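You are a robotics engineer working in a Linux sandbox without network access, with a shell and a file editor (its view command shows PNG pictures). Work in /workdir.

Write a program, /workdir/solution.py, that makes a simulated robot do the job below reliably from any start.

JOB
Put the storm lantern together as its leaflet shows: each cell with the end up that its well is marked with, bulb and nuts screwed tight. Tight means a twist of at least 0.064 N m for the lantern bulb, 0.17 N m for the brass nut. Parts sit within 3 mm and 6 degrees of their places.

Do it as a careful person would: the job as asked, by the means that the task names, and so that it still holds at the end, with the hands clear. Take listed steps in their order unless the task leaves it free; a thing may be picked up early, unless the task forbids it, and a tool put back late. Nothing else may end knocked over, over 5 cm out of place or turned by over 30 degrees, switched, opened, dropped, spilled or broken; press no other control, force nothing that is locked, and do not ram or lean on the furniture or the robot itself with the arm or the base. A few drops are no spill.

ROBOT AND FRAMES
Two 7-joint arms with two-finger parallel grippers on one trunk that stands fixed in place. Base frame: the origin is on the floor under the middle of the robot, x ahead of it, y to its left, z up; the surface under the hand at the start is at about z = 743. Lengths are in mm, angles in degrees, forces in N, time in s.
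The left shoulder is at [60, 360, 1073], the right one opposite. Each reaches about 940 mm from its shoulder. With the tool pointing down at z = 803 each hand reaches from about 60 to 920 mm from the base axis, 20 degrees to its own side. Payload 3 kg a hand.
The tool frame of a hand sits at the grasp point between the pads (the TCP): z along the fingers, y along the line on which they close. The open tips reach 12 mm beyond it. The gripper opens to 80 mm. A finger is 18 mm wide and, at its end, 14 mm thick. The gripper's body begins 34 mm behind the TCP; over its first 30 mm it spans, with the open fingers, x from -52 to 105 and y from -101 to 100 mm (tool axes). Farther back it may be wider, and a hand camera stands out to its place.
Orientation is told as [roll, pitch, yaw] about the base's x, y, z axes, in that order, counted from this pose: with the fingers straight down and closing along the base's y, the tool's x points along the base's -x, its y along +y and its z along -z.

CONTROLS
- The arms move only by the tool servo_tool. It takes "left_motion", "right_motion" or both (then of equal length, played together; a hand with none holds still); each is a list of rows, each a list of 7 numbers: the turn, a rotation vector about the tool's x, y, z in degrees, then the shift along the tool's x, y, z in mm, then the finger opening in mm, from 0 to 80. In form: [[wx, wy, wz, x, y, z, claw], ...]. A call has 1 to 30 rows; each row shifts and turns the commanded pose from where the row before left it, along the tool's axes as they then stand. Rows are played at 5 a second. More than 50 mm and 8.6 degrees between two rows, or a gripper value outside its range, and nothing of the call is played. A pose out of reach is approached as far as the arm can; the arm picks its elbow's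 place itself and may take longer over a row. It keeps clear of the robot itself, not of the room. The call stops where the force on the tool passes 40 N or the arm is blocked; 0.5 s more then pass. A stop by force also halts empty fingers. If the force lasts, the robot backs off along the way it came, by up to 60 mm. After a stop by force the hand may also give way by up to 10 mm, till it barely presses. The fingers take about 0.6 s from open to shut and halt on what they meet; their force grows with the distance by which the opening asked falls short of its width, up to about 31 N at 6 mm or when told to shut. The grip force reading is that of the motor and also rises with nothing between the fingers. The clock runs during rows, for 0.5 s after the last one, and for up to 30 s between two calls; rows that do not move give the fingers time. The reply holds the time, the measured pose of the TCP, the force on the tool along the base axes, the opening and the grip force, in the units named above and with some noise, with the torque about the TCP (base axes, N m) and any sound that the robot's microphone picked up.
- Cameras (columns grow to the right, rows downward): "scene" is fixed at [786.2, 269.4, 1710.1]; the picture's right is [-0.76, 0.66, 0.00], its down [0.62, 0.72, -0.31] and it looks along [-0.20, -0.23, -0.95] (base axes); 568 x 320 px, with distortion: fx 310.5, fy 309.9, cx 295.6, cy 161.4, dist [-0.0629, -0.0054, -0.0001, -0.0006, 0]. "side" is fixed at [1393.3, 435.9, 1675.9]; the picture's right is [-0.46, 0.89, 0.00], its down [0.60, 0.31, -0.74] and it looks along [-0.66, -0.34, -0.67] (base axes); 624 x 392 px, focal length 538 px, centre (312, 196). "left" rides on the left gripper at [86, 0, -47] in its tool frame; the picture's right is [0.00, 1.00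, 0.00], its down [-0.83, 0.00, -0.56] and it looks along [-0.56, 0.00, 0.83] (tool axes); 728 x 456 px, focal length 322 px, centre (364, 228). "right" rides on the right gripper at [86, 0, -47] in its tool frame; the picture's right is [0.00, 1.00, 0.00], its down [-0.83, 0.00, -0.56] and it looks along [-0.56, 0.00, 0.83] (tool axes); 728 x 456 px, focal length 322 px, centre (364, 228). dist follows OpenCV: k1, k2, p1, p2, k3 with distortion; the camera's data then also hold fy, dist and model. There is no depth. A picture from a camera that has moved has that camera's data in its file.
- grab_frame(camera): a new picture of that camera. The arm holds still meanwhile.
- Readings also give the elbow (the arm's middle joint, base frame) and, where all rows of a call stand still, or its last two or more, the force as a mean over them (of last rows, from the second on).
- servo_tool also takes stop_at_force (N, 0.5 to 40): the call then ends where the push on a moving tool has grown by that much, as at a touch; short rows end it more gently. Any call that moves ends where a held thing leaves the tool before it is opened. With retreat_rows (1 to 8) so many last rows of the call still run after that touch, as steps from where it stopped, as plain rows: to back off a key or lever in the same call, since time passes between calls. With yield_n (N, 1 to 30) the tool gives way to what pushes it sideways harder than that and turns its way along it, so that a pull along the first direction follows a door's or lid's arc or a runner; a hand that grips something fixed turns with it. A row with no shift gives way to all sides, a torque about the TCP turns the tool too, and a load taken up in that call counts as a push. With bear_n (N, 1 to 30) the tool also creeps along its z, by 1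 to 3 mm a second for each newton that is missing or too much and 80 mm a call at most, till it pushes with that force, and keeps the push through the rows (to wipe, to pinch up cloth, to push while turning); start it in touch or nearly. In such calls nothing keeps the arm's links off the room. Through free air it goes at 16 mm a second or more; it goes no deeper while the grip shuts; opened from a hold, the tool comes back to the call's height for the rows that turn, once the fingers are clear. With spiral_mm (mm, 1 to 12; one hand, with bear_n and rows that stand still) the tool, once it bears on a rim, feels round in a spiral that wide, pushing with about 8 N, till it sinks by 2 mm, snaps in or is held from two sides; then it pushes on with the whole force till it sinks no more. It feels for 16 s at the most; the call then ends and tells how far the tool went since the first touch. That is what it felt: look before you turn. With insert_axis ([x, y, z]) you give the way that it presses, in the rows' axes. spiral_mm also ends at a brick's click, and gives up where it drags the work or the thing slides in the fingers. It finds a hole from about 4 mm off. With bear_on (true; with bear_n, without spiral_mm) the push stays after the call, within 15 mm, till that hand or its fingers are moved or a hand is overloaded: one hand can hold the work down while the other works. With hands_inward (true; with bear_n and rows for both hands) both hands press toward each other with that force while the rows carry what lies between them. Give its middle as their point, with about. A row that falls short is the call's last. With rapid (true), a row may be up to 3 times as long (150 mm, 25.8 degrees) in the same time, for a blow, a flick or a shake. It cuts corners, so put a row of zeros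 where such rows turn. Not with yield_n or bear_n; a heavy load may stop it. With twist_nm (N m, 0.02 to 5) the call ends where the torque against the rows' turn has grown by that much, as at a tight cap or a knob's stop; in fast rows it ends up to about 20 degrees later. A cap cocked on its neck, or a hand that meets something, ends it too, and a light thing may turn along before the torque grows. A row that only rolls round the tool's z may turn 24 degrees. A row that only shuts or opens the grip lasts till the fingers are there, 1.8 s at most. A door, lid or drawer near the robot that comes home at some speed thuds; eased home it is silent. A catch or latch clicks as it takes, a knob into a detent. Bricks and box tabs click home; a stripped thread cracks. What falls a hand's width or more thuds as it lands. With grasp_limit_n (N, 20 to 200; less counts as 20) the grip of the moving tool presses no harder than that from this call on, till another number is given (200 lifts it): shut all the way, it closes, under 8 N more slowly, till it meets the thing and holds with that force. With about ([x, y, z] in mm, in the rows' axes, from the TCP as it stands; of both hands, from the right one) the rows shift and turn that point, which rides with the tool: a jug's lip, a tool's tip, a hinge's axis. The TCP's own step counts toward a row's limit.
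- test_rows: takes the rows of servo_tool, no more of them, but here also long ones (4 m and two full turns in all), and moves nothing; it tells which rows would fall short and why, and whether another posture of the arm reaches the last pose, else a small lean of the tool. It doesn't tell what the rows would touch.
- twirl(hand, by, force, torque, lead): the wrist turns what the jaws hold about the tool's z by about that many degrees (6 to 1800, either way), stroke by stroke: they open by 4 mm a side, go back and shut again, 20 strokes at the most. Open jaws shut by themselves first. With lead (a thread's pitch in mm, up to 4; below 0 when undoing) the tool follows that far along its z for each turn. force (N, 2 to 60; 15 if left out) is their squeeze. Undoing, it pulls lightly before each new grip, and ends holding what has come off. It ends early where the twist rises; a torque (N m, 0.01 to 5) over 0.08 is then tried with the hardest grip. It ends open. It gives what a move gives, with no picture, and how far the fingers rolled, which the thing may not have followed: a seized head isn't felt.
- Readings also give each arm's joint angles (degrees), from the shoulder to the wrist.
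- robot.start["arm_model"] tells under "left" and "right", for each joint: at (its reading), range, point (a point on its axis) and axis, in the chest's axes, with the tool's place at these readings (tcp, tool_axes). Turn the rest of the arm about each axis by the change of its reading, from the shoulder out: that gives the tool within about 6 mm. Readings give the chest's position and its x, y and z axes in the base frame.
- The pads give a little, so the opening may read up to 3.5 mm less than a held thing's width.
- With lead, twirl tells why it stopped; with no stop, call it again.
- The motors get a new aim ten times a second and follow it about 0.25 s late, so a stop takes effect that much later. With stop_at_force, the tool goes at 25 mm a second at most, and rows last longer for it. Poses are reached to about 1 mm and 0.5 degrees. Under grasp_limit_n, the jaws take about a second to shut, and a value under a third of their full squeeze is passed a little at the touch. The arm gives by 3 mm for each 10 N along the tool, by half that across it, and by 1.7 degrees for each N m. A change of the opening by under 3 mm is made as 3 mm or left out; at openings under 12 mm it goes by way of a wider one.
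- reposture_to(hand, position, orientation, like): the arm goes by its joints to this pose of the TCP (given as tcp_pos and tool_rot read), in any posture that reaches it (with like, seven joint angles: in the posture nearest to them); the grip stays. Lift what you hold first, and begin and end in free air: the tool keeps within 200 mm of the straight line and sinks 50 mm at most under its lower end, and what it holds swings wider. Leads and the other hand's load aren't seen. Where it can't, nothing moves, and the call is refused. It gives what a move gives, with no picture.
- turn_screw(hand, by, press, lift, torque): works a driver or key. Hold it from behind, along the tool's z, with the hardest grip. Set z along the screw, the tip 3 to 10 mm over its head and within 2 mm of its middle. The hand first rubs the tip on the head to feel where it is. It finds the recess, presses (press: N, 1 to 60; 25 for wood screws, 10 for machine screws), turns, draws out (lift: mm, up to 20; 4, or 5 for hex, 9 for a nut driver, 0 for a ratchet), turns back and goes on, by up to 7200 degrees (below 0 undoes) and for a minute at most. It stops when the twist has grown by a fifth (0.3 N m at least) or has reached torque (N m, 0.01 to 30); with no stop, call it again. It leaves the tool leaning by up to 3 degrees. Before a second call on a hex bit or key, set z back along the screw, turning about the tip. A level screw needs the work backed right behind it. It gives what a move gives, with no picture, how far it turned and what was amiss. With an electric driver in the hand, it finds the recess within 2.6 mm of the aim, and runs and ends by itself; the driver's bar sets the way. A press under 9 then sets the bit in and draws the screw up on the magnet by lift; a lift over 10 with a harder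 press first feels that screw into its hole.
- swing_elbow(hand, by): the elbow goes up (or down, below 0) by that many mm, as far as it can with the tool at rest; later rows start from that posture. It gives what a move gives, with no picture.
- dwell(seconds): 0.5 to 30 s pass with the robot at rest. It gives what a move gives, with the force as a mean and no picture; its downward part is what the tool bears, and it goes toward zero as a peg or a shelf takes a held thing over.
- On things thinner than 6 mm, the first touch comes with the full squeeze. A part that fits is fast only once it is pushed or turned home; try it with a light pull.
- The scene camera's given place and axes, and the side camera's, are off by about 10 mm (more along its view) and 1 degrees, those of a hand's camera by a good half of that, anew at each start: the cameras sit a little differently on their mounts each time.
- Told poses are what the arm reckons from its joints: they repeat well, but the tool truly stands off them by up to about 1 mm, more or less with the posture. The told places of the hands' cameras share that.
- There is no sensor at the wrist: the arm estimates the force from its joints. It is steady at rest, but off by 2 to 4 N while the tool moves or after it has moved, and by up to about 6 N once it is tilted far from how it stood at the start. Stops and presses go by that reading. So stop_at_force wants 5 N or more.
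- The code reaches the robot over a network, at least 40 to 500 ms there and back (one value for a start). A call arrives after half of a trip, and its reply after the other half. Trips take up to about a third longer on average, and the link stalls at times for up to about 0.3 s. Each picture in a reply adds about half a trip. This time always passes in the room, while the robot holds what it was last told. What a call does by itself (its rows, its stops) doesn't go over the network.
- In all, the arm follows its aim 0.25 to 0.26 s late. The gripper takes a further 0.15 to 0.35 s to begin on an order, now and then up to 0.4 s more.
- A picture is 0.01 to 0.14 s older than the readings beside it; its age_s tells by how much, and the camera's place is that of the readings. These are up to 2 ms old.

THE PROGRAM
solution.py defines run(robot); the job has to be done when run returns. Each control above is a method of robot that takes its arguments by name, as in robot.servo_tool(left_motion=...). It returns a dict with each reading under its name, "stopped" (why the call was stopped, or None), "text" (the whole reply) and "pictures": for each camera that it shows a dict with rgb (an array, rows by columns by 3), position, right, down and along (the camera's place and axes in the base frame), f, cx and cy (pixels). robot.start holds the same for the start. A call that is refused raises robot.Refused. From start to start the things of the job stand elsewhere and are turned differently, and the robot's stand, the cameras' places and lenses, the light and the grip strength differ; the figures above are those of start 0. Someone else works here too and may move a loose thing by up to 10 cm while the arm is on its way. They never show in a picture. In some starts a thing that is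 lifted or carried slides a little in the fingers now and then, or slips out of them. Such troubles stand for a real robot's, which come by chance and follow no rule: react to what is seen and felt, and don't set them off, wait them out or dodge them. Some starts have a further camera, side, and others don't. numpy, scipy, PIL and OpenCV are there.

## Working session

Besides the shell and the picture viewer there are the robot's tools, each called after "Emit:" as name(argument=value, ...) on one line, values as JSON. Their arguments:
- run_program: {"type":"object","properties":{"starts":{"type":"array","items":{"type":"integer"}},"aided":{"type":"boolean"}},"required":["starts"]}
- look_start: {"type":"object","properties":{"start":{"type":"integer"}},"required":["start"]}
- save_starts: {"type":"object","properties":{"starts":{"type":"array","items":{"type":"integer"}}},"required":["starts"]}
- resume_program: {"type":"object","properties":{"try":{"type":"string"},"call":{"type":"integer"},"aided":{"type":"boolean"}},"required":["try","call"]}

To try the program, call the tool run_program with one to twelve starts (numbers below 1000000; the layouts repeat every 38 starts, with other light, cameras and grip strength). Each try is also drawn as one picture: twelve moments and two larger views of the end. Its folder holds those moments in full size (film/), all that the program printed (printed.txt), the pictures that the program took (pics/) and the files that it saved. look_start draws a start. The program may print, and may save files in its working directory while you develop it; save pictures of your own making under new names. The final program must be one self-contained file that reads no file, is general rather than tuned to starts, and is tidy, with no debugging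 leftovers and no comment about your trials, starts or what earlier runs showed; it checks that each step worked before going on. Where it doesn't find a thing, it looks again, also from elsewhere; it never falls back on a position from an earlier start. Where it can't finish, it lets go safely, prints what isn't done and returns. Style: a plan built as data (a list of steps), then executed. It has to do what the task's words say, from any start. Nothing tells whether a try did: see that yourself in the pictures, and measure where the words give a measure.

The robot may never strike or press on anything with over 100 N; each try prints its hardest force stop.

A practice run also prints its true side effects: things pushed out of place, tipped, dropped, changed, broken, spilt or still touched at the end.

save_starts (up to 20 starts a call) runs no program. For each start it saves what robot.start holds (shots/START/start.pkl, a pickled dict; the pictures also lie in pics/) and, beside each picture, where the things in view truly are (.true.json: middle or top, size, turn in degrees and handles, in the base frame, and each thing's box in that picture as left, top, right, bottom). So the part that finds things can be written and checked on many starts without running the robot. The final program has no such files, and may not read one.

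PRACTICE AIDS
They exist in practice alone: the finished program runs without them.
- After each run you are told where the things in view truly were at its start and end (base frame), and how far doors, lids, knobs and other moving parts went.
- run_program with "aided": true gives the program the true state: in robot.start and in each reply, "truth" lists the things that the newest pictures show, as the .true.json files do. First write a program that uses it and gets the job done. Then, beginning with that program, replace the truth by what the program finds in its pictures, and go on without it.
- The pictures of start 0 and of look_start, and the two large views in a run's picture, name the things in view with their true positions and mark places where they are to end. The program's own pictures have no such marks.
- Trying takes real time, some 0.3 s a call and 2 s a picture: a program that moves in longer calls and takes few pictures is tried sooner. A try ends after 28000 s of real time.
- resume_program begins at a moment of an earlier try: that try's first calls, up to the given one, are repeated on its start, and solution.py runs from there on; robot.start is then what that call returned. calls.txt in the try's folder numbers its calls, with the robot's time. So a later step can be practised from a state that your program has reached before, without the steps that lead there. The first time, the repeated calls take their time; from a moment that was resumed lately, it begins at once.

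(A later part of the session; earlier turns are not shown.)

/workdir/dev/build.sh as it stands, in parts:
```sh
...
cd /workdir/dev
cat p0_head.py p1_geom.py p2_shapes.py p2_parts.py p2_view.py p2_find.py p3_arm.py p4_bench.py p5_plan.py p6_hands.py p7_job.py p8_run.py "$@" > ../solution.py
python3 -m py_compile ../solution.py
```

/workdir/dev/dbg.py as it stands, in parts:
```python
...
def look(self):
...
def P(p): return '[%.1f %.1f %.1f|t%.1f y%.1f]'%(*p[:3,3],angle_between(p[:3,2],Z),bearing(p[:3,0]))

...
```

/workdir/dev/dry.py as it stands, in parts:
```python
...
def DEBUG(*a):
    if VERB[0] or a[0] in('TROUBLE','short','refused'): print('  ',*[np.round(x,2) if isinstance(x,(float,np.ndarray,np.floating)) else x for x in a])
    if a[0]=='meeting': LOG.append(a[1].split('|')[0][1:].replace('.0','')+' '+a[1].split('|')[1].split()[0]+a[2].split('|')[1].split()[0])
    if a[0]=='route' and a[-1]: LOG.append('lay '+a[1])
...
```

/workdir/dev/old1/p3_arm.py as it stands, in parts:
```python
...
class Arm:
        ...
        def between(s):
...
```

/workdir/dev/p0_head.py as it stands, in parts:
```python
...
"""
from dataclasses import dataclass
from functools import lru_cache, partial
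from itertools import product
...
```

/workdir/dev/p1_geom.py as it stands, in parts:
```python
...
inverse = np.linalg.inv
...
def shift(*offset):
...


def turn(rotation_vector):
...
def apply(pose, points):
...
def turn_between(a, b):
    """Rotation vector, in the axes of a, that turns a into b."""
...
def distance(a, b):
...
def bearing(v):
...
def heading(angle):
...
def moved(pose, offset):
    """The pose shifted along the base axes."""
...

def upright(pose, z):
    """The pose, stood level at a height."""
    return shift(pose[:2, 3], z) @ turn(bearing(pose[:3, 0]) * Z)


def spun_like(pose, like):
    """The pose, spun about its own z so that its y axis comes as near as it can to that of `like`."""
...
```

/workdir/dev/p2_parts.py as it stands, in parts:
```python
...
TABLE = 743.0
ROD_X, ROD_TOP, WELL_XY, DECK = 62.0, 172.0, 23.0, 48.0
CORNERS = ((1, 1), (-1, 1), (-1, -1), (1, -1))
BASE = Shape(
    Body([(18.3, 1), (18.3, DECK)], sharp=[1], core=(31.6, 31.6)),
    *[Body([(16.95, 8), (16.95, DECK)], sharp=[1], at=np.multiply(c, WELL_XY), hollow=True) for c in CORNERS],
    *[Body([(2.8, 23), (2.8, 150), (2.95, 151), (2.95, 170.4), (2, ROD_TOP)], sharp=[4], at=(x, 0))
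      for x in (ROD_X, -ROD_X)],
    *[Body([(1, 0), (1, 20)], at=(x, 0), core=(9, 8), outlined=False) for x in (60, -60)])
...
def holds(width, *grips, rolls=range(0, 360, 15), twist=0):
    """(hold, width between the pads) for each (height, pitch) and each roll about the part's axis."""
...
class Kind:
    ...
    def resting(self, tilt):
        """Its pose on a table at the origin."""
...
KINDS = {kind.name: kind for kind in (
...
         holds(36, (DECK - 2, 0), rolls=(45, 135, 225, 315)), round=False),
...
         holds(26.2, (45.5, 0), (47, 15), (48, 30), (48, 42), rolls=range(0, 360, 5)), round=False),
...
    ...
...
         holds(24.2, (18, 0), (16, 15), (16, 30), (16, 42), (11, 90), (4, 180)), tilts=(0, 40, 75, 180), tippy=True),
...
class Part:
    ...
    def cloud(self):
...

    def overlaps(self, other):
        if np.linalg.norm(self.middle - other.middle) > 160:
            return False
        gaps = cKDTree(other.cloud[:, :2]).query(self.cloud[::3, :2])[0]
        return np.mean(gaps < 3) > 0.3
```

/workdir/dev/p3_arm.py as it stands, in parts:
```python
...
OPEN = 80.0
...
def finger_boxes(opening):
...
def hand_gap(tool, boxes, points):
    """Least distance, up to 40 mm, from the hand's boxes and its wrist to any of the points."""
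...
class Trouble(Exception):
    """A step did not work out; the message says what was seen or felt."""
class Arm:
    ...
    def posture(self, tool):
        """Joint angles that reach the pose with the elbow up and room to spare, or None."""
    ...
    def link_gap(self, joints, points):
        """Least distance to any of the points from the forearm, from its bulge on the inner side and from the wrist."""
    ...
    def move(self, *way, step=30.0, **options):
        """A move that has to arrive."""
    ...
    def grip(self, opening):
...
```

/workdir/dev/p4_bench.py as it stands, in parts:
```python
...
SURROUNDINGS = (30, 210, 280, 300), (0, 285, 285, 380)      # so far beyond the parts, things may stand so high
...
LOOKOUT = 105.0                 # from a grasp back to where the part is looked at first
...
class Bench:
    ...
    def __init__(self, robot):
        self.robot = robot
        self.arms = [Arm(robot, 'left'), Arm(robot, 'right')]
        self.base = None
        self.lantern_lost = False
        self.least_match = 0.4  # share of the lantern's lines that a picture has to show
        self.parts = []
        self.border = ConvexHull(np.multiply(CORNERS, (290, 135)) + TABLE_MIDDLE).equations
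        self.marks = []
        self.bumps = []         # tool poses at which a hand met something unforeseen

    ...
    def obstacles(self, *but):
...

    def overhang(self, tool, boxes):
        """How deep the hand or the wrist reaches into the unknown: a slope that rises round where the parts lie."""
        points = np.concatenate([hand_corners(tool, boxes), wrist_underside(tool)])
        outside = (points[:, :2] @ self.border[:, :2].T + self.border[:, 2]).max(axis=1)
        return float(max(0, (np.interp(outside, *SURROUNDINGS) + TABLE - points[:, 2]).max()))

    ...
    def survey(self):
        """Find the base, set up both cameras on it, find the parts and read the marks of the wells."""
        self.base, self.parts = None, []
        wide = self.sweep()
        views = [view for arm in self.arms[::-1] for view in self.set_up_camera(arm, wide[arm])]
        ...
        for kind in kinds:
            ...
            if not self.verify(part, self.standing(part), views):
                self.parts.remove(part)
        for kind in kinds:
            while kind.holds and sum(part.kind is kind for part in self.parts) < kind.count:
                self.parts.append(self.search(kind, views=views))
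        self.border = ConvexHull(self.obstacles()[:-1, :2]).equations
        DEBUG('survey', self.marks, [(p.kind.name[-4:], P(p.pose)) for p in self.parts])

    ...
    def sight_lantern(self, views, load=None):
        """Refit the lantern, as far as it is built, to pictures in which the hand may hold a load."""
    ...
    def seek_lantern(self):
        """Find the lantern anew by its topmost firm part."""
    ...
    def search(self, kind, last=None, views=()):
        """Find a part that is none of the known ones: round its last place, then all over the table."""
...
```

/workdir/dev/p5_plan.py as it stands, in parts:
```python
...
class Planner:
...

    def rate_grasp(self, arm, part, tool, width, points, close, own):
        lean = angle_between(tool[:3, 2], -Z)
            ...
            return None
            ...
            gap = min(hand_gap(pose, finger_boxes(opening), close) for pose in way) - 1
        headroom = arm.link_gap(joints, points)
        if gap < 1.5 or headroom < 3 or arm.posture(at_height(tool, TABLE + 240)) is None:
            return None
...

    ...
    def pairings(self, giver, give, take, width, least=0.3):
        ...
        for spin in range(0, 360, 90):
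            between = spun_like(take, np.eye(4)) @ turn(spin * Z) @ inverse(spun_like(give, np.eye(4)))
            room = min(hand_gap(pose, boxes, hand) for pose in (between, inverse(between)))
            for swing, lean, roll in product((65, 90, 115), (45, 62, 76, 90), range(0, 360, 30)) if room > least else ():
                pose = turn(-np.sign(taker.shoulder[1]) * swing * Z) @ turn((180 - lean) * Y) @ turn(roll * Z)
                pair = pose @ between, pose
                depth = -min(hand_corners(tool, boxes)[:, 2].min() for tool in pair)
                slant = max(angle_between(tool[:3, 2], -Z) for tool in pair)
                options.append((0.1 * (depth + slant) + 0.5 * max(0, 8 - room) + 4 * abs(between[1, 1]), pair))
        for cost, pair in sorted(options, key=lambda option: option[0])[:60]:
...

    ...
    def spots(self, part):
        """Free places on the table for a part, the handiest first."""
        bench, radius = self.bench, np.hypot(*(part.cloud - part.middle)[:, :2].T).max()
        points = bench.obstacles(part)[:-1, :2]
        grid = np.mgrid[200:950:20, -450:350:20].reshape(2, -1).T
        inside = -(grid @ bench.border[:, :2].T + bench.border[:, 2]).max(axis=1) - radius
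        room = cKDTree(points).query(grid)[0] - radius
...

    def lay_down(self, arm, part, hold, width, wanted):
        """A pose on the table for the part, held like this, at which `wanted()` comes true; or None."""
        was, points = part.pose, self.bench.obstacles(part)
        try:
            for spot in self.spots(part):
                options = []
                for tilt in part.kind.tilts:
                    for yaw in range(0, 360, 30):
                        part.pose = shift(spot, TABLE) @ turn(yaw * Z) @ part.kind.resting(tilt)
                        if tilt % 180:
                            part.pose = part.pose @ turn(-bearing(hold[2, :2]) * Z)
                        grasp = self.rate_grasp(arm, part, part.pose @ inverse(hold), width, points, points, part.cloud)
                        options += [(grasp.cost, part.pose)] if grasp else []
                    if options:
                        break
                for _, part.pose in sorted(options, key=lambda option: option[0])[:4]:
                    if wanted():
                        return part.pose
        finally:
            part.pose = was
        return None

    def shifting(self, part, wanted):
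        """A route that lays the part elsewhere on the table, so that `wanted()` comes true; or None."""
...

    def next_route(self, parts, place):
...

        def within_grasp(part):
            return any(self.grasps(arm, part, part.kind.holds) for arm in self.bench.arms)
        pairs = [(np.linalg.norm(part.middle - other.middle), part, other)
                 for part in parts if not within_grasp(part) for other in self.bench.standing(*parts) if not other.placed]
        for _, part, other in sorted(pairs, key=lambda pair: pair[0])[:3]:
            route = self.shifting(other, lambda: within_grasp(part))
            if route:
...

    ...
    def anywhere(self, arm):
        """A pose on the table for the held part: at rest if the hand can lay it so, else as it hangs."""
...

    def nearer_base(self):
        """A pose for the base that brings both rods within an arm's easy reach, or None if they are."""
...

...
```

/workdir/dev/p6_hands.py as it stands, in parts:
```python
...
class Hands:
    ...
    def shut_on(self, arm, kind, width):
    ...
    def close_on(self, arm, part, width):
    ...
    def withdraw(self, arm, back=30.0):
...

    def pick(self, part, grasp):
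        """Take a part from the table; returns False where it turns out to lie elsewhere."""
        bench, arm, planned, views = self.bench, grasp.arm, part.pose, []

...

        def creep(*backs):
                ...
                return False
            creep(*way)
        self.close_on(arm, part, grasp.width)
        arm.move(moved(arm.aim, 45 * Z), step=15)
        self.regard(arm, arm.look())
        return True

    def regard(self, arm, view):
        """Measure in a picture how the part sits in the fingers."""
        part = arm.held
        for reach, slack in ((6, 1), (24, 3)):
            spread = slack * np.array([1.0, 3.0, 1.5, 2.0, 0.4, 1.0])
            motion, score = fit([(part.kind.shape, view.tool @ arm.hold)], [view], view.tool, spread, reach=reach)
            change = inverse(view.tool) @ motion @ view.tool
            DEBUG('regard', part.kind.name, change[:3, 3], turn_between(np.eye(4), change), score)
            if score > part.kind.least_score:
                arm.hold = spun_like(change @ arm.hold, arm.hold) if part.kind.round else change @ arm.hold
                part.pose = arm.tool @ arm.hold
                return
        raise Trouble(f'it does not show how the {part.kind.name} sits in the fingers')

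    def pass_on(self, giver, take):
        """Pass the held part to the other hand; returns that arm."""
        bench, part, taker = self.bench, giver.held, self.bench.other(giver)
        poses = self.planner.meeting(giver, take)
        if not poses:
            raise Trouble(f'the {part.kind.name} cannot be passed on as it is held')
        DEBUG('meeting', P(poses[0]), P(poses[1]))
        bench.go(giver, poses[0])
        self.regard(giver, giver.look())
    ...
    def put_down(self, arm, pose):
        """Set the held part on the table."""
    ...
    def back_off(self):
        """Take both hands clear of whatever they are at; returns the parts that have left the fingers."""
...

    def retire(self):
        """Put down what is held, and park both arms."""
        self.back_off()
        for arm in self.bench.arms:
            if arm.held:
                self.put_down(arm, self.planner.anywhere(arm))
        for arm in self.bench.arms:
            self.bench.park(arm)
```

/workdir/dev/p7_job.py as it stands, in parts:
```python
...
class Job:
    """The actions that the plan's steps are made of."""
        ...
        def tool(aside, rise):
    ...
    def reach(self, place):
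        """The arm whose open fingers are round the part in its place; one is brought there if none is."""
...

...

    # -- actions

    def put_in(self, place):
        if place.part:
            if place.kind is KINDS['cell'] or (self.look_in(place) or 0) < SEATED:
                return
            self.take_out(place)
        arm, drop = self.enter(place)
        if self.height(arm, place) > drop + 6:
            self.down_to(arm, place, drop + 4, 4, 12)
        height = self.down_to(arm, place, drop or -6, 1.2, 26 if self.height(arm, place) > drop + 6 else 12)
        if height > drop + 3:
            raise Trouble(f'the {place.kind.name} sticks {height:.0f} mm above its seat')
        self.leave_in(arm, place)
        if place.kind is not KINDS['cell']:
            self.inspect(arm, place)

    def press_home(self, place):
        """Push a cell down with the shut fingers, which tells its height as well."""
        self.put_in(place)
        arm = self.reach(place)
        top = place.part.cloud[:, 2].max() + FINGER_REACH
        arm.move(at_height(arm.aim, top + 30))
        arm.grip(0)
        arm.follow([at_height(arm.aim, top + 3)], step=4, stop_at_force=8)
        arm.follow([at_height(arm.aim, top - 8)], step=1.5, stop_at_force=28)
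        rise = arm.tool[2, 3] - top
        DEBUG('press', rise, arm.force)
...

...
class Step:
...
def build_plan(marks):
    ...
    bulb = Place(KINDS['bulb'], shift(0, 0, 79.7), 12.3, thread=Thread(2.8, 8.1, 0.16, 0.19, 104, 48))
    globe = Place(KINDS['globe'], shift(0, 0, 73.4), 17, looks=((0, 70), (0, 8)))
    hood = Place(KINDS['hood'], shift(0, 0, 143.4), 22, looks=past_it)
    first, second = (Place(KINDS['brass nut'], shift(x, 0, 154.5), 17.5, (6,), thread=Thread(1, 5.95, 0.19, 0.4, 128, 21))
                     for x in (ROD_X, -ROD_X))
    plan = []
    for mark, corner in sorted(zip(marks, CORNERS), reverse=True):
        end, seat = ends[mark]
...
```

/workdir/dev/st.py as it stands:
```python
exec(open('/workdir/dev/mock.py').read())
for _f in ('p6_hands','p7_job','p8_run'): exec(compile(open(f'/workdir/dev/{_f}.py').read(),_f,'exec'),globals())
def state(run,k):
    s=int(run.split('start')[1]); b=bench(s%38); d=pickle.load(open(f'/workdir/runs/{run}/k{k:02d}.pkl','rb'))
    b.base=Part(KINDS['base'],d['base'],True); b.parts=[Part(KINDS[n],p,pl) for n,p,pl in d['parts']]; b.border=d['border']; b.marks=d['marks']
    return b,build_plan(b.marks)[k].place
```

```bash
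cd /workdir/dev; python3 - <<'EOF'
s=open('p0_head.py').read()
s=s.replace("from dataclasses import dataclass\n","from contextlib import contextmanager\nfrom dataclasses import dataclass\n")
open('p0_head.py','w').write(s)

s=open('p1_geom.py').read()
s=s.replace('''def upright(pose, z):''','''def between(a, b, share):
    return moved(a @ turn(share * turn_between(a, b)), share * (b - a)[:3, 3])


def upright(pose, z):''')
open('p1_geom.py','w').write(s)

s=open('p2_parts.py').read()
s=s.replace("holds(24.2, (18, 0), (16, 15), (16, 30), (16, 42), (11, 90), (4, 180)), tilts=(0, 40, 75, 180), tippy=True),",
"holds(24.2, (18, 0), (16, 15), (16, 26), (16, 36), (16, 44), (15, 53), (11, 90), (4, 180)),\n         tilts=(0, 40, 75, 180), tippy=True),")
s=s.replace('''    def overlaps(self, other):''','''    @contextmanager
    def supposed_at(self, pose):
        was, self.pose = self.pose, pose
        try:
            yield
        finally:
            self.pose = was

    def overlaps(self, other):''')
open('p2_parts.py','w').write(s)

s=open('p5_plan.py').read()
s=s.replace("between = spun_like(take","across = spun_like(take").replace("for pose in (between, inverse(between))","for pose in (across, inverse(across))").replace("pair = pose @ between, pose","pair = pose @ across, pose").replace("abs(between[1, 1])","abs(across[1, 1])")
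s=s.replace("        headroom = arm.link_gap(joints, points)\n","        headroom = min(arm.link_gap(joints, points + back * tool[:3, 2]) for back in (0, 50, LOOKOUT))\n")
s=s.replace('''    def rate_grasp(self''','''    def all_grasps(self, part):
        return [grasp for arm in self.bench.arms for grasp in self.grasps(arm, part, part.kind.holds)]

    def rate_grasp(self''')
s=s.replace('''        bench, radius = self.bench, np.hypot(*(part.cloud - part.middle)[:, :2].T).max()
''','''        bench, radius = self.bench, np.hypot(*(part.cloud - part.middle)[:, :2].T).max() * (1 if part.kind.round else 0.72)
''')
a=s.index("    def lay_down(self"); b=s.index("    def shifting(self")
s=s[:a]+'''    def lay_down(self, arm, part, hold, width, wanted):
        """A pose on the table for the part, held like this, at which `wanted()` comes true; or None."""
        points = self.bench.obstacles(part)
        others = cKDTree(points[:, :2])
        for spot in self.spots(part):
            options = []
            for tilt in part.kind.tilts:
                for yaw in range(0, 360, 30):
                    pose = shift(spot, TABLE) @ turn(yaw * Z) @ part.kind.resting(tilt)
                    pose = pose @ turn(-bearing(hold[2, :2]) * Z) if tilt % 180 else pose
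                    with part.supposed_at(pose):
                        room = others.query(part.cloud[::4, :2])[0].min()
                        grasp = room > 10 and self.rate_grasp(arm, part, pose @ inverse(hold), width, points, points, part.cloud)
                    options += [(grasp.cost + 0.3 * max(0, 25 - room), pose)] if grasp else []
                if options:
                    break
            for _, pose in sorted(options, key=lambda option: option[0])[:4]:
                with part.supposed_at(pose):
                    if wanted():
                        return pose
        return None

'''+s[b:]
s=s.replace('''
        def within_grasp(part):
            return any(self.grasps(arm, part, part.kind.holds) for arm in self.bench.arms)
        pairs''','''        pairs''').replace("if not within_grasp(part) for other","if not self.all_grasps(part) for other").replace("lambda: within_grasp(part))","lambda: self.all_grasps(part))")
a=s.index("    def nearer_base(self):")
s=s[:a]+'''    # -- making room

    def hidden(self, part):
        """Whether the lantern, built where it was found, would keep both hands from a loose part."""
        bench, loose = self.bench, self.bench.parts
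        bench.parts = [Part(KINDS[name], bench.home @ shift(0, 0, z)) for name, z in (('globe', GLOBE_SEAT), ('hood', HOOD_SEAT))]
        with bench.base.supposed_at(bench.home):
            hidden = not any(self.grasps(arm, part, part.kind.holds) for arm in bench.arms)
        bench.parts = loose
        return hidden

    def slide(self, start, fars, yaws, cost, wanted):
        """(grasp, goal) for sliding the base to the cheapest pose round `start` at which `wanted()` comes true; or None."""
        bench, base, options = self.bench, self.bench.base, []
        others, outline = cKDTree(bench.obstacles(base)[:, :2]), BASE.cloud[::7]
        for far, way, yaw in product(fars, range(0, 360, 15), yaws):
            goal = moved(start, far * heading(way)) @ turn(yaw * Z)
            room = min(others.query(apply(between(base.pose, goal, share), outline)[:, :2])[0].min() for share in (0.3, 0.6, 1))
            if room > 6 and bench.outside(goal[None, :3, 3]) < -30:
                options.append((cost(goal) + 0.5 * max(0, 16 - room), goal))
        grasps = sorted(self.all_grasps(base), key=lambda grasp: grasp.cost)
        for _, goal in sorted(options, key=lambda option: option[0])[:12]:
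            with base.supposed_at(goal):
                able = [grasp for grasp in grasps if self.grasps(grasp.arm, base, [(grasp.hold, grasp.width)])]
                if able and wanted():
                    return able[0], goal
        return None

    def slide_aside(self, part):
        """A slide of the base out of the way to a part, or None."""
        base = self.bench.base
        with base.supposed_at(moved(base.pose, -500 * Z)):
            tools = [(grasp.arm, part.pose @ inverse(grasp.hold)) for grasp in self.all_grasps(part)]
        reaches = [(arm, tool, arm.posture(tool)) for arm, tool in tools]

        def cost(goal):
            points = apply(goal, BASE.cloud[::4])
            room = max(min(hand_gap(tool, finger_boxes(OPEN), points), arm.link_gap(joints, points)) for arm, tool, joints in reaches)
            return 0.05 * distance(goal, base.pose) - min(room, 25)
        return self.slide(base.pose, (44, 70, 100), (-60, -25, 0, 25, 60), cost, lambda: self.all_grasps(part)) if reaches else None

    def slide_home(self):
        """A slide of the base to near where it was found, with both rods in an arm's reach; None if it stands so."""
        bench = self.bench

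        def cost(goal):
            rods = apply(goal, [(ROD_X, 0, 0), (-ROD_X, 0, 0), (0, 35, 0), (0, -35, 0)])[:, :2]
            stretch = min(np.linalg.norm(rods - arm.shoulder[:2], axis=1).max() for arm in bench.arms)
            return max(0, stretch - 785) + 0.02 * (distance(goal, bench.home) + abs(turn_between(bench.home, goal)[2]))
        if cost(bench.base.pose) < 0.5:
            return None
        return self.slide(bench.home, (5, 20, 32, 42), (-14, 0, 12, 24), cost, lambda: True)
'''
open('p5_plan.py','w').write(s)

s=open('p2_parts.py').read()
s=s.replace("CORNERS = ((1, 1)","GLOBE_SEAT, HOOD_SEAT = 73.4, 143.4\nCORNERS = ((1, 1)")
open('p2_parts.py','w').write(s)

s=open('p4_bench.py').read()
s=s.replace('''        self.base = None
        self.lantern_lost''','''        self.base = None
        self.home = None        # the base's pose as it was found
        self.lantern_lost''')
s=s.replace('''    def overhang(self, tool, boxes):''','''    def outside(self, points):
        """How far the points lie beyond the patch of the table that the parts were found on."""
        return (points[:, :2] @ self.border[:, :2].T + self.border[:, 2]).max(axis=1)

    def overhang(self, tool, boxes):''')
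s=s.replace('''        outside = (points[:, :2] @ self.border[:, :2].T + self.border[:, 2]).max(axis=1)
        return float(max(0, (np.interp(outside, *SURROUNDINGS)''','''        return float(max(0, (np.interp(self.outside(points), *SURROUNDINGS)''')
s=s.replace("        self.border = ConvexHull(self.obstacles()[:-1, :2]).equations\n","        self.border, self.home = ConvexHull(self.obstacles()[:-1, :2]).equations, upright(self.base.pose, TABLE)\n")
s=s.replace('''        self.parts.remove(part)
        self.parts.append(self.search(part.kind, part.middle, views))''','''        if part is self.base:
            self.seek_lantern()
        else:
            self.parts.remove(part)
            self.parts.append(self.search(part.kind, part.middle, views))''')
open('p4_bench.py','w').write(s)
s=open('p5_plan.py').read()
s=s.replace("inside = -(grid @ bench.border[:, :2].T + bench.border[:, 2]).max(axis=1) - radius","inside = -bench.outside(grid) - radius")
open('p5_plan.py','w').write(s)

s=open('p6_hands.py').read()
s=s.replace('''    def pick(self, part, grasp):
        """Take a part from the table; returns False where it turns out to lie elsewhere."""''','''    def close_in(self, part, grasp):
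        """Bring the open fingers round a part on the table; returns False where it turns out to lie elsewhere."""''')
s=s.replace('''            creep(*way)
        self.close_on(arm, part, grasp.width)
        arm.move(moved(arm.aim, 45 * Z), step=15)
        self.regard(arm, arm.look())
        return True
''','''            creep(*way)
        return True

    def pick(self, part, grasp):
        """Take a part from the table; returns whether it lay there."""
        if not self.close_in(part, grasp):
            return False
        arm = grasp.arm
        self.close_on(arm, part, grasp.width)
        arm.move(moved(arm.aim, 45 * Z), step=15)
        self.regard(arm, arm.look())
        return True

    def slide_base(self, grasp, goal):
        """Take the empty base by two of its wells and slide it over the table."""
        arm, base = grasp.arm, self.bench.base
        if not self.close_in(base, grasp):
            return
        self.shut_on(arm, base.kind, grasp.width)
        hold = inverse(arm.aim) @ upright(base.pose, TABLE)
        try:
            arm.move(moved(arm.aim, 2 * Z), moved(goal, 2 * Z) @ inverse(hold), goal @ inverse(hold), step=5)
        finally:
            base.pose = arm.tool @ hold
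            arm.grip(grasp.opening)
        self.withdraw(arm)
        self.bench.sight_lantern([arm.look()])
''')
open('p6_hands.py','w').write(s)

s=open('p7_job.py').read()
s=s.replace("shift(0, 0, 73.4)","shift(0, 0, GLOBE_SEAT)").replace("shift(0, 0, 143.4)","shift(0, 0, HOOD_SEAT)")
s=s.replace('''    # -- actions

''','''    # -- actions

    def bring_in_reach(self, _):
        """Fetch out what the lantern would hide, sliding the empty base aside if need be, and get the rods in reach."""
        bench, hands, planner = self.bench, self.hands, self.hands.planner
        hands.empty()
        for _ in range(10):
            part = next((part for part in bench.parts if part.kind.holds and planner.hidden(part)), None)
            if not part:
                break
            route = planner.shifting(part, lambda: distance(part.pose, bench.home) > 140 and not planner.hidden(part))
            slide = None if route else planner.slide_aside(part)
            DEBUG('hidden', part.kind.name, P(part.pose), route and P(route.lay), slide and P(slide[1]))
            if slide:
                hands.slide_base(*slide)
            elif not route:
                break
            elif hands.pick(part, route.grasp):
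                hands.put_down(route.grasp.arm, route.lay)
        slide = planner.slide_home()
        if slide:
            DEBUG('home', P(slide[1]))
            hands.slide_base(*slide)
            if distance(bench.base.pose, slide[1]) > 5:
                raise Trouble('the base has not come to where it should stand')

''')
s=s.replace("    plan = []\n    for mark","    plan = [Step('bring everything within reach', Job.bring_in_reach, None, vital=False)]\n    for mark")
open('p7_job.py','w').write(s)
s=open('p6_hands.py').read()
s=s.replace('''    def retire(self):
        """Put down what is held, and park both arms."""
        self.back_off()
        for arm in self.bench.arms:
            if arm.held:
                self.put_down(arm, self.planner.anywhere(arm))
''','''    def empty(self):
        for arm in self.bench.arms:
            if arm.held:
                self.put_down(arm, self.planner.anywhere(arm))

    def retire(self):
        """Put down what is held, and park both arms."""
        self.back_off()
        self.empty()
''')
open('p6_hands.py','w').write(s)
s=open('mock.py').read().replace("    return b\n","    b.home=b.base.pose.copy()\n    return b\n"); open('mock.py','w').write(s)
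s=open('dry.py').read().replace("a[0] in('TROUBLE','short','refused')","a[0] in('TROUBLE','short','refused','hidden','home')"); open('dry.py','w').write(s)
s=open('st.py').read().replace("b.marks=d['marks']","b.marks=d['marks']; b.home=b.base.pose"); open('st.py','w').write(s)
s=open('dbg.py').read().replace("b.marks=d['marks']","b.marks=d['marks']; b.home=b.base.pose"); open('dbg.py','w').write(s)
EOF
(time python3 -u dry.py 9 23) > /tmp/o9 2>&1 & time python3 -u dry.py 34 32; wait; cat /tmp/o9
```

```text
start 34    hidden brass nut [913.0 -213.0 743.0|t0.0 y118.0] None [783.9 -72.4 743.0|t0.0 y-19.0]
   hidden brass nut [913.0 -213.0 743.0|t0.0 y118.0] [600.0 -24.8 747.9|t40.0 y22.2] None
   home [765.6 -161.0 743.0|t0.0 y-8.0]
The lantern is put together.
    t 1325 calls 674 cpu 50 ['cal5', 'cal5', '600 30.8 882.8 t123.3t104.0', '600 30.8 882.8 t123.3t104.0', 'lay battery lid', 'lay bulb', '555.2 -29.9 843.4 t114.1t135.0', 'lay brass nut']
start 32 The lantern is put together.
    t 1158 calls 603 cpu 32 ['cal5', 'cal5', '555 -9.2 912.8 t123.3t104.0', '402 -128.7 942.4 t112.5t104.0', 'lay reflector cone', '520.4 -27.6 819.9 t152.0t118.0']
start 9    hidden brass nut [879.0 -193.0 743.0|t0.0 y111.0] None [692.5 -169.5 743.0|t0.0 y60.0]
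   hidden brass nut [879.0 -193.0 743.0|t0.0 y111.0] [715.5 87.4 747.9|t40.0 y73.5] None
   home [761.3 -213.8 743.0|t0.0 y0.0]
The lantern is put together.
    t 1398 calls 699 cpu 53 ['cal5', 'cal5', '600 30.8 882.8 t123.3t104.0', '600 30.8 882.8 t123.3t104.0', 'lay battery lid', 'lay bulb', '645 9.8 813.2 t135.0t135.0', 'lay hood', 'lay brass nut']
start 23 The lantern is put together.
    t 1157 calls 594 cpu 33 ['cal5', 'cal5', '494.3 63.6 903.3 t117.0t118.0', '494.3 63.6 903.3 t117.0t118.0', 'lay battery lid', '510 89.8 813.2 t135.0t135.0']

real	1m26.944s
user	1m24.243s
sys	0m2.395s
real	1m21.808s
user	1m20.216s
sys	0m0.859s
```

```bash
cd /workdir/dev; ls; wc -l p*.py; cat build.sh; ./build.sh dbg.py; wc -l ../solution.py
```

```text
L.py
ba.py
build.sh
cal.pkl
collect.py
dbg.py
deep.py
dims.py
dry.py
ds.py
e1.py
e2.py
e3.py
e4.py
lib0.py
makes.py
mock.py
old1
old2
p0_head.py
p1_geom.py
p2_find.py
p2_parts.py
p2_shapes.py
p2_view.py
p3_arm.py
p4_bench.py
p5_plan.py
p6_hands.py
p7_job.py
p8_run.py
plot.py
res.py
st.py
t1.py
t10.py
t2.py
t3.py
t4.py
t5.py
t6.py
t7.py
t8.py
t9.py
t_survey.py
view.py
    15 p0_head.py
    80 p1_geom.py
   158 p2_find.py
   161 p2_parts.py
   110 p2_shapes.py
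   123 p2_view.py
   256 p3_arm.py
   306 p4_bench.py
   318 p5_plan.py
   189 p6_hands.py
   361 p7_job.py
    31 p8_run.py
    12 plot.py
  2120 total
#!/bin/bash
# build.sh tailfile -> solution.py
cd /workdir/dev
cat p0_head.py p1_geom.py p2_shapes.py p2_parts.py p2_view.py p2_find.py p3_arm.py p4_bench.py p5_plan.py p6_hands.py p7_job.py p8_run.py "$@" > ../solution.py
python3 -m py_compile ../solution.py
2169 ../solution.py
```

```bash
cd /workdir/dev; cat p0_head.py p1_geom.py p2_shapes.py p2_parts.py
```

```text
"""Assemble the storm lantern as its leaflet shows.

Lengths are in mm and angles in degrees. A pose is a 4 x 4 matrix; a part's own frame
lies in the middle of its underside, with z up and x along the line of the rods.
"""
from contextlib import contextmanager
from dataclasses import dataclass
from functools import lru_cache, partial
from itertools import product

import cv2
import numpy as np
from scipy.spatial import ConvexHull, cKDTree
from scipy.spatial.transform import Rotation


# ---------------------------------------------------------------- geometry

X, Y, Z = np.eye(3)
inverse = np.linalg.inv


def unit(v):
    v = np.asarray(v, float)
    return v / np.maximum(np.linalg.norm(v, axis=-1, keepdims=True), 1e-9)


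def shift(*offset):
    pose = np.eye(4)
    pose[:3, 3] = np.hstack(offset)
    return pose


def turn(rotation_vector):
    pose = np.eye(4)
    pose[:3, :3] = cv2.Rodrigues(np.radians(np.asarray(rotation_vector, float)))[0]
    return pose


def apply(pose, points):
    return np.asarray(points, float) @ pose[:3, :3].T + pose[:3, 3]


def turn_between(a, b):
    """Rotation vector, in the axes of a, that turns a into b."""
    return Rotation.from_matrix(a[:3, :3].T @ b[:3, :3]).as_rotvec(degrees=True)


def distance(a, b):
    return float(np.linalg.norm(a[:3, 3] - b[:3, 3]))


def bearing(v):
    return float(np.degrees(np.arctan2(v[1], v[0])))


def heading(angle):
    return np.array([np.cos(np.radians(angle)), np.sin(np.radians(angle)), 0.0])


def angle_between(u, v):
    return float(np.degrees(np.arccos(np.clip(unit(u) @ unit(v), -1, 1))))


def wrap(angle, period=360):
    return (angle + period / 2) % period - period / 2


def moved(pose, offset):
    """The pose shifted along the base axes."""
    return shift(offset) @ pose


def at_height(pose, z):
    return moved(pose, (z - pose[2, 3]) * Z)


def between(a, b, share):
    return moved(a @ turn(share * turn_between(a, b)), share * (b - a)[:3, 3])


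def upright(pose, z):
    """The pose, stood level at a height."""
    return shift(pose[:2, 3], z) @ turn(bearing(pose[:3, 0]) * Z)


def spun_like(pose, like):
    """The pose, spun about its own z so that its y axis comes as near as it can to that of `like`."""
    return pose @ turn((bearing(like[:3, 1] @ pose[:3, :3]) - 90) * Z)


def downward(yaw, lean=0.0, toward=None):
    """Tool pointing down with its camera facing `yaw`; the fingers lean to `toward`."""
    axis = -heading((yaw if toward is None else toward) + 90)
    return turn(lean * axis) @ turn(yaw * Z) @ turn(180 * Y)

# ---------------------------------------------------------------- shapes

RAY_STEPS = np.r_[1, 2, 3.5, 6, 9:170:4]


class Body:
    """A profile of (radius, height), bottom up, swept round an upright axis or a rectangle.

    `sharp` lists the profile's corners that show as lines; the rest show only as an outline.
    """

    def __init__(self, profile, sharp=(), at=(0, 0), core=(0, 0), hollow=False, outlined=True):
        self.profile = np.array(profile, float)
        self.at, self.core = np.array(at, float), np.array(core, float)
        self.hollow, self.outlined = hollow, outlined and not hollow
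        rings = [self.ring(*corner) for corner in self.profile]
        self.points = np.concatenate([points for points, _ in rings])
        self.outward = np.concatenate([outward for _, outward in rings])
        self.corner = np.concatenate([np.full(len(points), k) for k, (points, _) in enumerate(rings)])
        self.sharp = np.isin(self.corner, sharp)

    def ring(self, radius, height, spacing=2.0):
        points, outward = [], []
        count = max(3, int(radius * np.pi / 2 / spacing))
        for quarter, signs in enumerate(((1, 1), (-1, 1), (-1, -1), (1, -1))):
            middle = np.r_[self.at + self.core * signs, height]
            arc = [heading(90 * (quarter + (k + 0.5) / count)) for k in range(count)]
            side, ahead = heading(90 * quarter + 90), heading(90 * quarter + 180)
            flat = np.arange(spacing / 2, 2 * self.core[quarter % 2], spacing)
            points += [middle + radius * way for way in arc] + [middle + radius * side + s * ahead for s in flat]
            outward += arc + [side] * len(flat)
        return np.array(points), np.array(outward)

    def skin(self):
        """Points all over the top and the sides."""
        line = np.vstack([(0, self.profile[-1, 1]), self.profile[::-1]])
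        rings = [self.ring(*corner)[0] for a, b in zip(line, line[1:])
                 for corner in np.linspace(b, a, int(np.linalg.norm(a - b) / 4) + 2)]
        xs, ys = np.meshgrid(*[np.arange(-half, half + 1, 4) for half in self.core])
        top = np.c_[xs.ravel(), ys.ravel(), np.zeros(xs.size)] + np.r_[self.at, self.profile[-1, 1]]
        return np.concatenate(rings + [top])

    def edges(self, eye):
        """Points and directions of the lines that the body would show from `eye`."""
        keep = self.sharp
        walls = []
        if self.outlined:
            rise = np.diff(np.vstack([self.profile[0] - (1, 0), self.profile, self.profile[-1] - (1, 0)]), axis=0)
            ray = eye - self.points
            level = np.einsum('ij,ij->i', ray, self.outward)
            below, above = (rise[k, 1] * level - rise[k, 0] * ray[:, 2] > 0 for k in (self.corner, self.corner + 1))
            keep = keep | (below != above)
            walls = [] if self.core.any() else self.walls(eye)
        lines = [(self.points[keep], np.cross(Z, self.outward[keep]))] + walls
        return np.concatenate([p for p, _ in lines]), np.concatenate([t for _, t in lines])

    def walls(self, eye, spacing=2.0):
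        lines, away = [], eye[:2] - self.at
        for (r0, z0), (r1, z1) in zip(self.profile, self.profile[1:]):
            cosine = (r0 - (r1 - r0) / max(z1 - z0, 1e-6) * (z0 - eye[2])) / max(np.hypot(*away), 1e-6)
            if z1 > z0 and abs(cosine) < 0.98:
                for sign in (1, -1):
                    way = heading(bearing(away) + sign * np.degrees(np.arccos(cosine)))
                    a, b = np.r_[self.at, z0] + r0 * way, np.r_[self.at, z1] + r1 * way
                    count = max(1, int(np.linalg.norm(b - a) / spacing))
                    share = (np.arange(count)[:, None] + 0.5) / count
                    lines.append((a + share * (b - a), np.tile(unit(b - a), (count, 1))))
        return lines

    def contains(self, points, margin):
        flat = np.maximum(np.abs(points[..., :2] - self.at) - self.core, 0)
        radius = np.interp(points[..., 2], self.profile[:, 1], self.profile[:, 0])
        return ((np.hypot(flat[..., 0], flat[..., 1]) < radius - margin)
                & (points[..., 2] > self.profile[0, 1] + margin) & (points[..., 2] < self.profile[-1, 1] - margin))


class Shape:
    """The look of a part: its bodies less its hollows."""

    def __init__(self, *bodies, clear=False):
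        self.bodies, self.clear = bodies, clear
        skin = np.concatenate([body.skin() for body in bodies if not body.hollow])
        skin = skin[~self.contains(skin, 0.5)]
        for body in bodies:
            skin = skin[~body.contains(skin, -0.1)] if body.hollow else skin
        self.cloud = skin[np.unique((skin / 3).round(), axis=0, return_index=True)[1]]
        self.low, self.high = skin.min(axis=0), skin.max(axis=0)
        self.height = self.high[2]

    def contains(self, points, margin=0.15):
        inside = np.zeros(points.shape[:-1], bool)
        for body in self.bodies:
            inside = inside & ~body.contains(points, -margin) if body.hollow else inside | body.contains(points, margin)
        return inside

    def hides(self, points, eye, margin=0.15):
        if self.clear or not len(points):
            return np.zeros(len(points), bool)
        rays = points[:, None] + unit(eye - points)[:, None] * RAY_STEPS[:, None]
        hit = ((rays > self.low) & (rays < self.high)).all(axis=2)
        hit[hit] = self.contains(rays[hit], margin)
        return hit.any(axis=1)

    def edges(self, eye):
        lines = [body.edges(eye) for body in self.bodies]
        points, tangents = np.concatenate([p for p, _ in lines]), np.concatenate([t for _, t in lines])
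        seen = ~self.hides(points, eye)
        return points[seen], tangents[seen]


def ears(bottom, top):
    return [body for side in (1, -1) for body in (
        Body([(7.5, bottom), (7.5, top)], sharp=[1], at=(side * 53.5, 0), core=(10, 1.4)),
        Body([(3.3, bottom), (3.3, top)], sharp=[1], at=(side * ROD_X, 0), hollow=True))]


TABLE = 743.0
ROD_X, ROD_TOP, WELL_XY, DECK = 62.0, 172.0, 23.0, 48.0
GLOBE_SEAT, HOOD_SEAT = 73.4, 143.4
CORNERS = ((1, 1), (-1, 1), (-1, -1), (1, -1))
BASE = Shape(
    Body([(18.3, 1), (18.3, DECK)], sharp=[1], core=(31.6, 31.6)),
    *[Body([(16.95, 8), (16.95, DECK)], sharp=[1], at=np.multiply(c, WELL_XY), hollow=True) for c in CORNERS],
    *[Body([(2.8, 23), (2.8, 150), (2.95, 151), (2.95, 170.4), (2, ROD_TOP)], sharp=[4], at=(x, 0))
      for x in (ROD_X, -ROD_X)],
    *[Body([(1, 0), (1, 20)], at=(x, 0), core=(9, 8), outlined=False) for x in (60, -60)])
LID = Shape(
    Body([(18.3, 0), (18.3, 25.4)], sharp=[1], core=(31.5, 31.5)), *ears(0, 7.7),
    Body([(25.2, 25.4), (25.2, 29.5)], sharp=[0]), Body([(23.7, 25.4), (23.7, 29.5)], sharp=[0, 1], hollow=True),
    Body([(13.1, 25.4), (13.1, 43.9)], sharp=[0, 1]), Body([(7.2, 30), (7.2, 43.9)], sharp=[1], hollow=True))
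HOOD = Shape(
    Body([(49.9, 6), (49.9, 11), (15, 24)]), *ears(6.5, 10.7),
    Body([(4, 24), (4, 54)], core=(14, 0.1), outlined=False))
CELL = Shape(Body([(13.6, 0), (15.6, 0.01), (16.2, 0.6), (16.2, 41.2), (16.2, 59.4), (15.6, 60), (12.9, 60.01)],
                  sharp=[0, 3, 6]))
CONE = Shape(
    Body([(21.4, 0), (22, 4.4), (22, 8.6), (16.4, 17.2)], sharp=[3]),
    Body([(13.4, 0.8), (13.4, 17.2)], sharp=[0, 1], hollow=True))
GLOBE = Shape(
    Body([(29.25, 0), (29.25, 76)], sharp=[1]), Body([(26.8, 0), (26.8, 76)], sharp=[0, 1], hollow=True), clear=True)
BULB = Shape(Body([(6.6, 0), (6.6, 12), (10.8, 12.01), (15.1, 16.2), (15.1, 42.2), (12.1, 51), (6.2, 56.1), (1, 57.5)],
                  sharp=[0, 1, 2]))
NUT = Shape(
    Body([(7.7, 0), (7.7, 6.2), (12.1, 6.21), (12.1, 15), (11.2, 16.1)]),
    Body([(2.8, 0), (2.8, 16.1)], sharp=[1], hollow=True))
STAND = Shape(Body([(12, 0), (12, 16)], sharp=[1]), Body([(7.5, 0), (7.5, 16)], sharp=[1], hollow=True))


@dataclass
class Colour:
    """Logarithms of ratios in a picture."""
    red: np.ndarray         # red to green
    blue: np.ndarray        # blue to green
    light: np.ndarray       # green to that of the table nearby
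    warmth: np.ndarray      # red to green, against the same of the table nearby

    def green(self):
        return self.red < -0.13

    def yellow(self):
        return (self.blue < -0.42) & (self.red > -0.05) & (self.light > -1)

    def navy(self):
        return (self.blue > -0.05) & (self.red < 0.03)

    def white(self):
        return (self.light > 0.1) & (np.abs(self.red) < 0.15) & (self.blue > -0.22)

    def shade(self):
        return (self.light < -0.3) & (self.red > -0.15)

    def plain(self):
        return (np.abs(self.light) < 0.45) & (self.red > -0.15) & (self.blue > -0.45)

    def glassy(self):
        return (self.warmth < -0.02) & (self.warmth > -0.13) & (np.abs(self.light) < 0.4)


def circle(radius, height):
    return np.array([radius * heading(angle) + height * Z for angle in range(0, 360, 30)])


def hold_at(height, pitch, roll=0.0, twist=0.0):
    """A part's pose in the tool frame: gripped at a height on its axis, the tool pitched away from that axis."""
    return inverse(shift(0, 0, height) @ turn(roll * Z) @ turn((180 + pitch) * Y) @ turn(twist * Z))


def holds(width, *grips, rolls=range(0, 360, 15), twist=0):
    """(hold, width between the pads) for each (height, pitch) and each roll about the part's axis."""
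    return [(hold_at(height, signed, roll, twist), width)
            for height, pitch in grips for roll in rolls for signed in sorted({pitch, -pitch % 360})]


@dataclass(eq=False)
class Kind:
    """What a sort of part looks like, how it may rest, and where it can be gripped."""
    name: str
    shape: Shape
    count: int
    colours: list
    holds: list
    tilts: tuple = (0,)         # of its axis at rest on the table; the usual one first
    round: bool = True
    tippy: bool = False
    least_score: float = 0.45

    def resting(self, tilt):
        """Its pose on a table at the origin."""
        pose = turn(tilt * Y) @ shift(0, 0, -self.shape.height / 2)
        return moved(pose, -apply(pose, self.shape.cloud)[:, 2].min() * Z)


KINDS = {kind.name: kind for kind in (
    Kind('base', BASE, 1, [(Colour.green, circle(46, DECK + 0.1))],
         holds(36, (DECK - 2, 0), rolls=(45, 135, 225, 315)), round=False),
    Kind('battery lid', LID, 1, [(Colour.green, circle(40, 25.5)), (Colour.white, circle(10, 44))],
         holds(26.2, (45.5, 0), (47, 15), (48, 30), (48, 42), rolls=range(0, 360, 5)), round=False),
    Kind('hood', HOOD, 1, [(Colour.green, circle(40, 15))],
         holds(8, (48, 0), (48, 15), (48, 30), (48, 42), rolls=(0, 180))
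         + holds(36, (42, 15), (42, 30), (42, 42), rolls=(90, 270)), round=False),
    Kind('globe', GLOBE, 1, [(Colour.glassy, circle(27, 15)), (Colour.glassy, circle(27, 40))],
         holds(58.5, (68, 0), (66, 15), (64, 30), (62, 42), (20, 90), (8, 180)), tilts=(0, 90), least_score=0.37),
    Kind('cell', CELL, 4,
         [(Colour.yellow, circle(14.5, 60.1)), (Colour.yellow, circle(16.3, 45)), (Colour.navy, circle(16.3, 22))],
         holds(32.4, (55, 0), (52, 15), (50, 30), (49, 42), (47, 55), (44, 90), (16, 90), (5, 180))
         + holds(61, (30.5, 90), twist=90), tilts=(0, 90, 180), tippy=True),
    Kind('bulb', BULB, 1, [(Colour.white, circle(15.2, 35)), (Colour.white, circle(12.3, 51))],
         holds(30.2, (47, 0), (19, 90), (19, 105), (19, 120), (19, 75))
         + holds(57.5, (28.7, 90), twist=90) + holds(57.5, (28.7, 90), twist=-90), tilts=(90,), tippy=True),
    Kind('reflector cone', CONE, 1, [(Colour.shade, circle(7, 1)), (Colour.plain, circle(19.5, 13))],
         holds(44, (13.5, 0), (15, 15), (16, 30), (16, 42), (3, 180)), tilts=(0, 180), least_score=0.35),
    Kind('brass nut', NUT, 2, [(Colour.yellow, circle(7.5, 16.2)), (Colour.yellow, circle(12.2, 11))],
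         holds(24.2, (18, 0), (16, 15), (16, 26), (16, 36), (16, 44), (15, 53), (11, 90), (4, 180)),
         tilts=(0, 40, 75, 180), tippy=True),
    Kind('bulb stand', STAND, 1, [(Colour.white, circle(9.8, 16.1)), (Colour.shade, circle(3, 8))], holds=[], least_score=0.62))}


@dataclass(eq=False)
class Part:
    kind: Kind
    pose: np.ndarray
    placed: bool = False
    score: float = 0.0          # how well the last pictures showed it
    sights: int = 0             # how many pictures those were

    @property
    def thing(self):
        return self.kind.shape, self.pose

    @property
    def cloud(self):
        return apply(self.pose, self.kind.shape.cloud)

    @property
    def middle(self):
        return apply(self.pose, (0, 0, min(self.kind.shape.height, 76) / 2))

    @contextmanager
    def supposed_at(self, pose):
        was, self.pose = self.pose, pose
        try:
            yield
        finally:
            self.pose = was

    def overlaps(self, other):
        if np.linalg.norm(self.middle - other.middle) > 160:
            return False
        gaps = cKDTree(other.cloud[:, :2]).query(self.cloud[::3, :2])[0]
        return np.mean(gaps < 3) > 0.3
```

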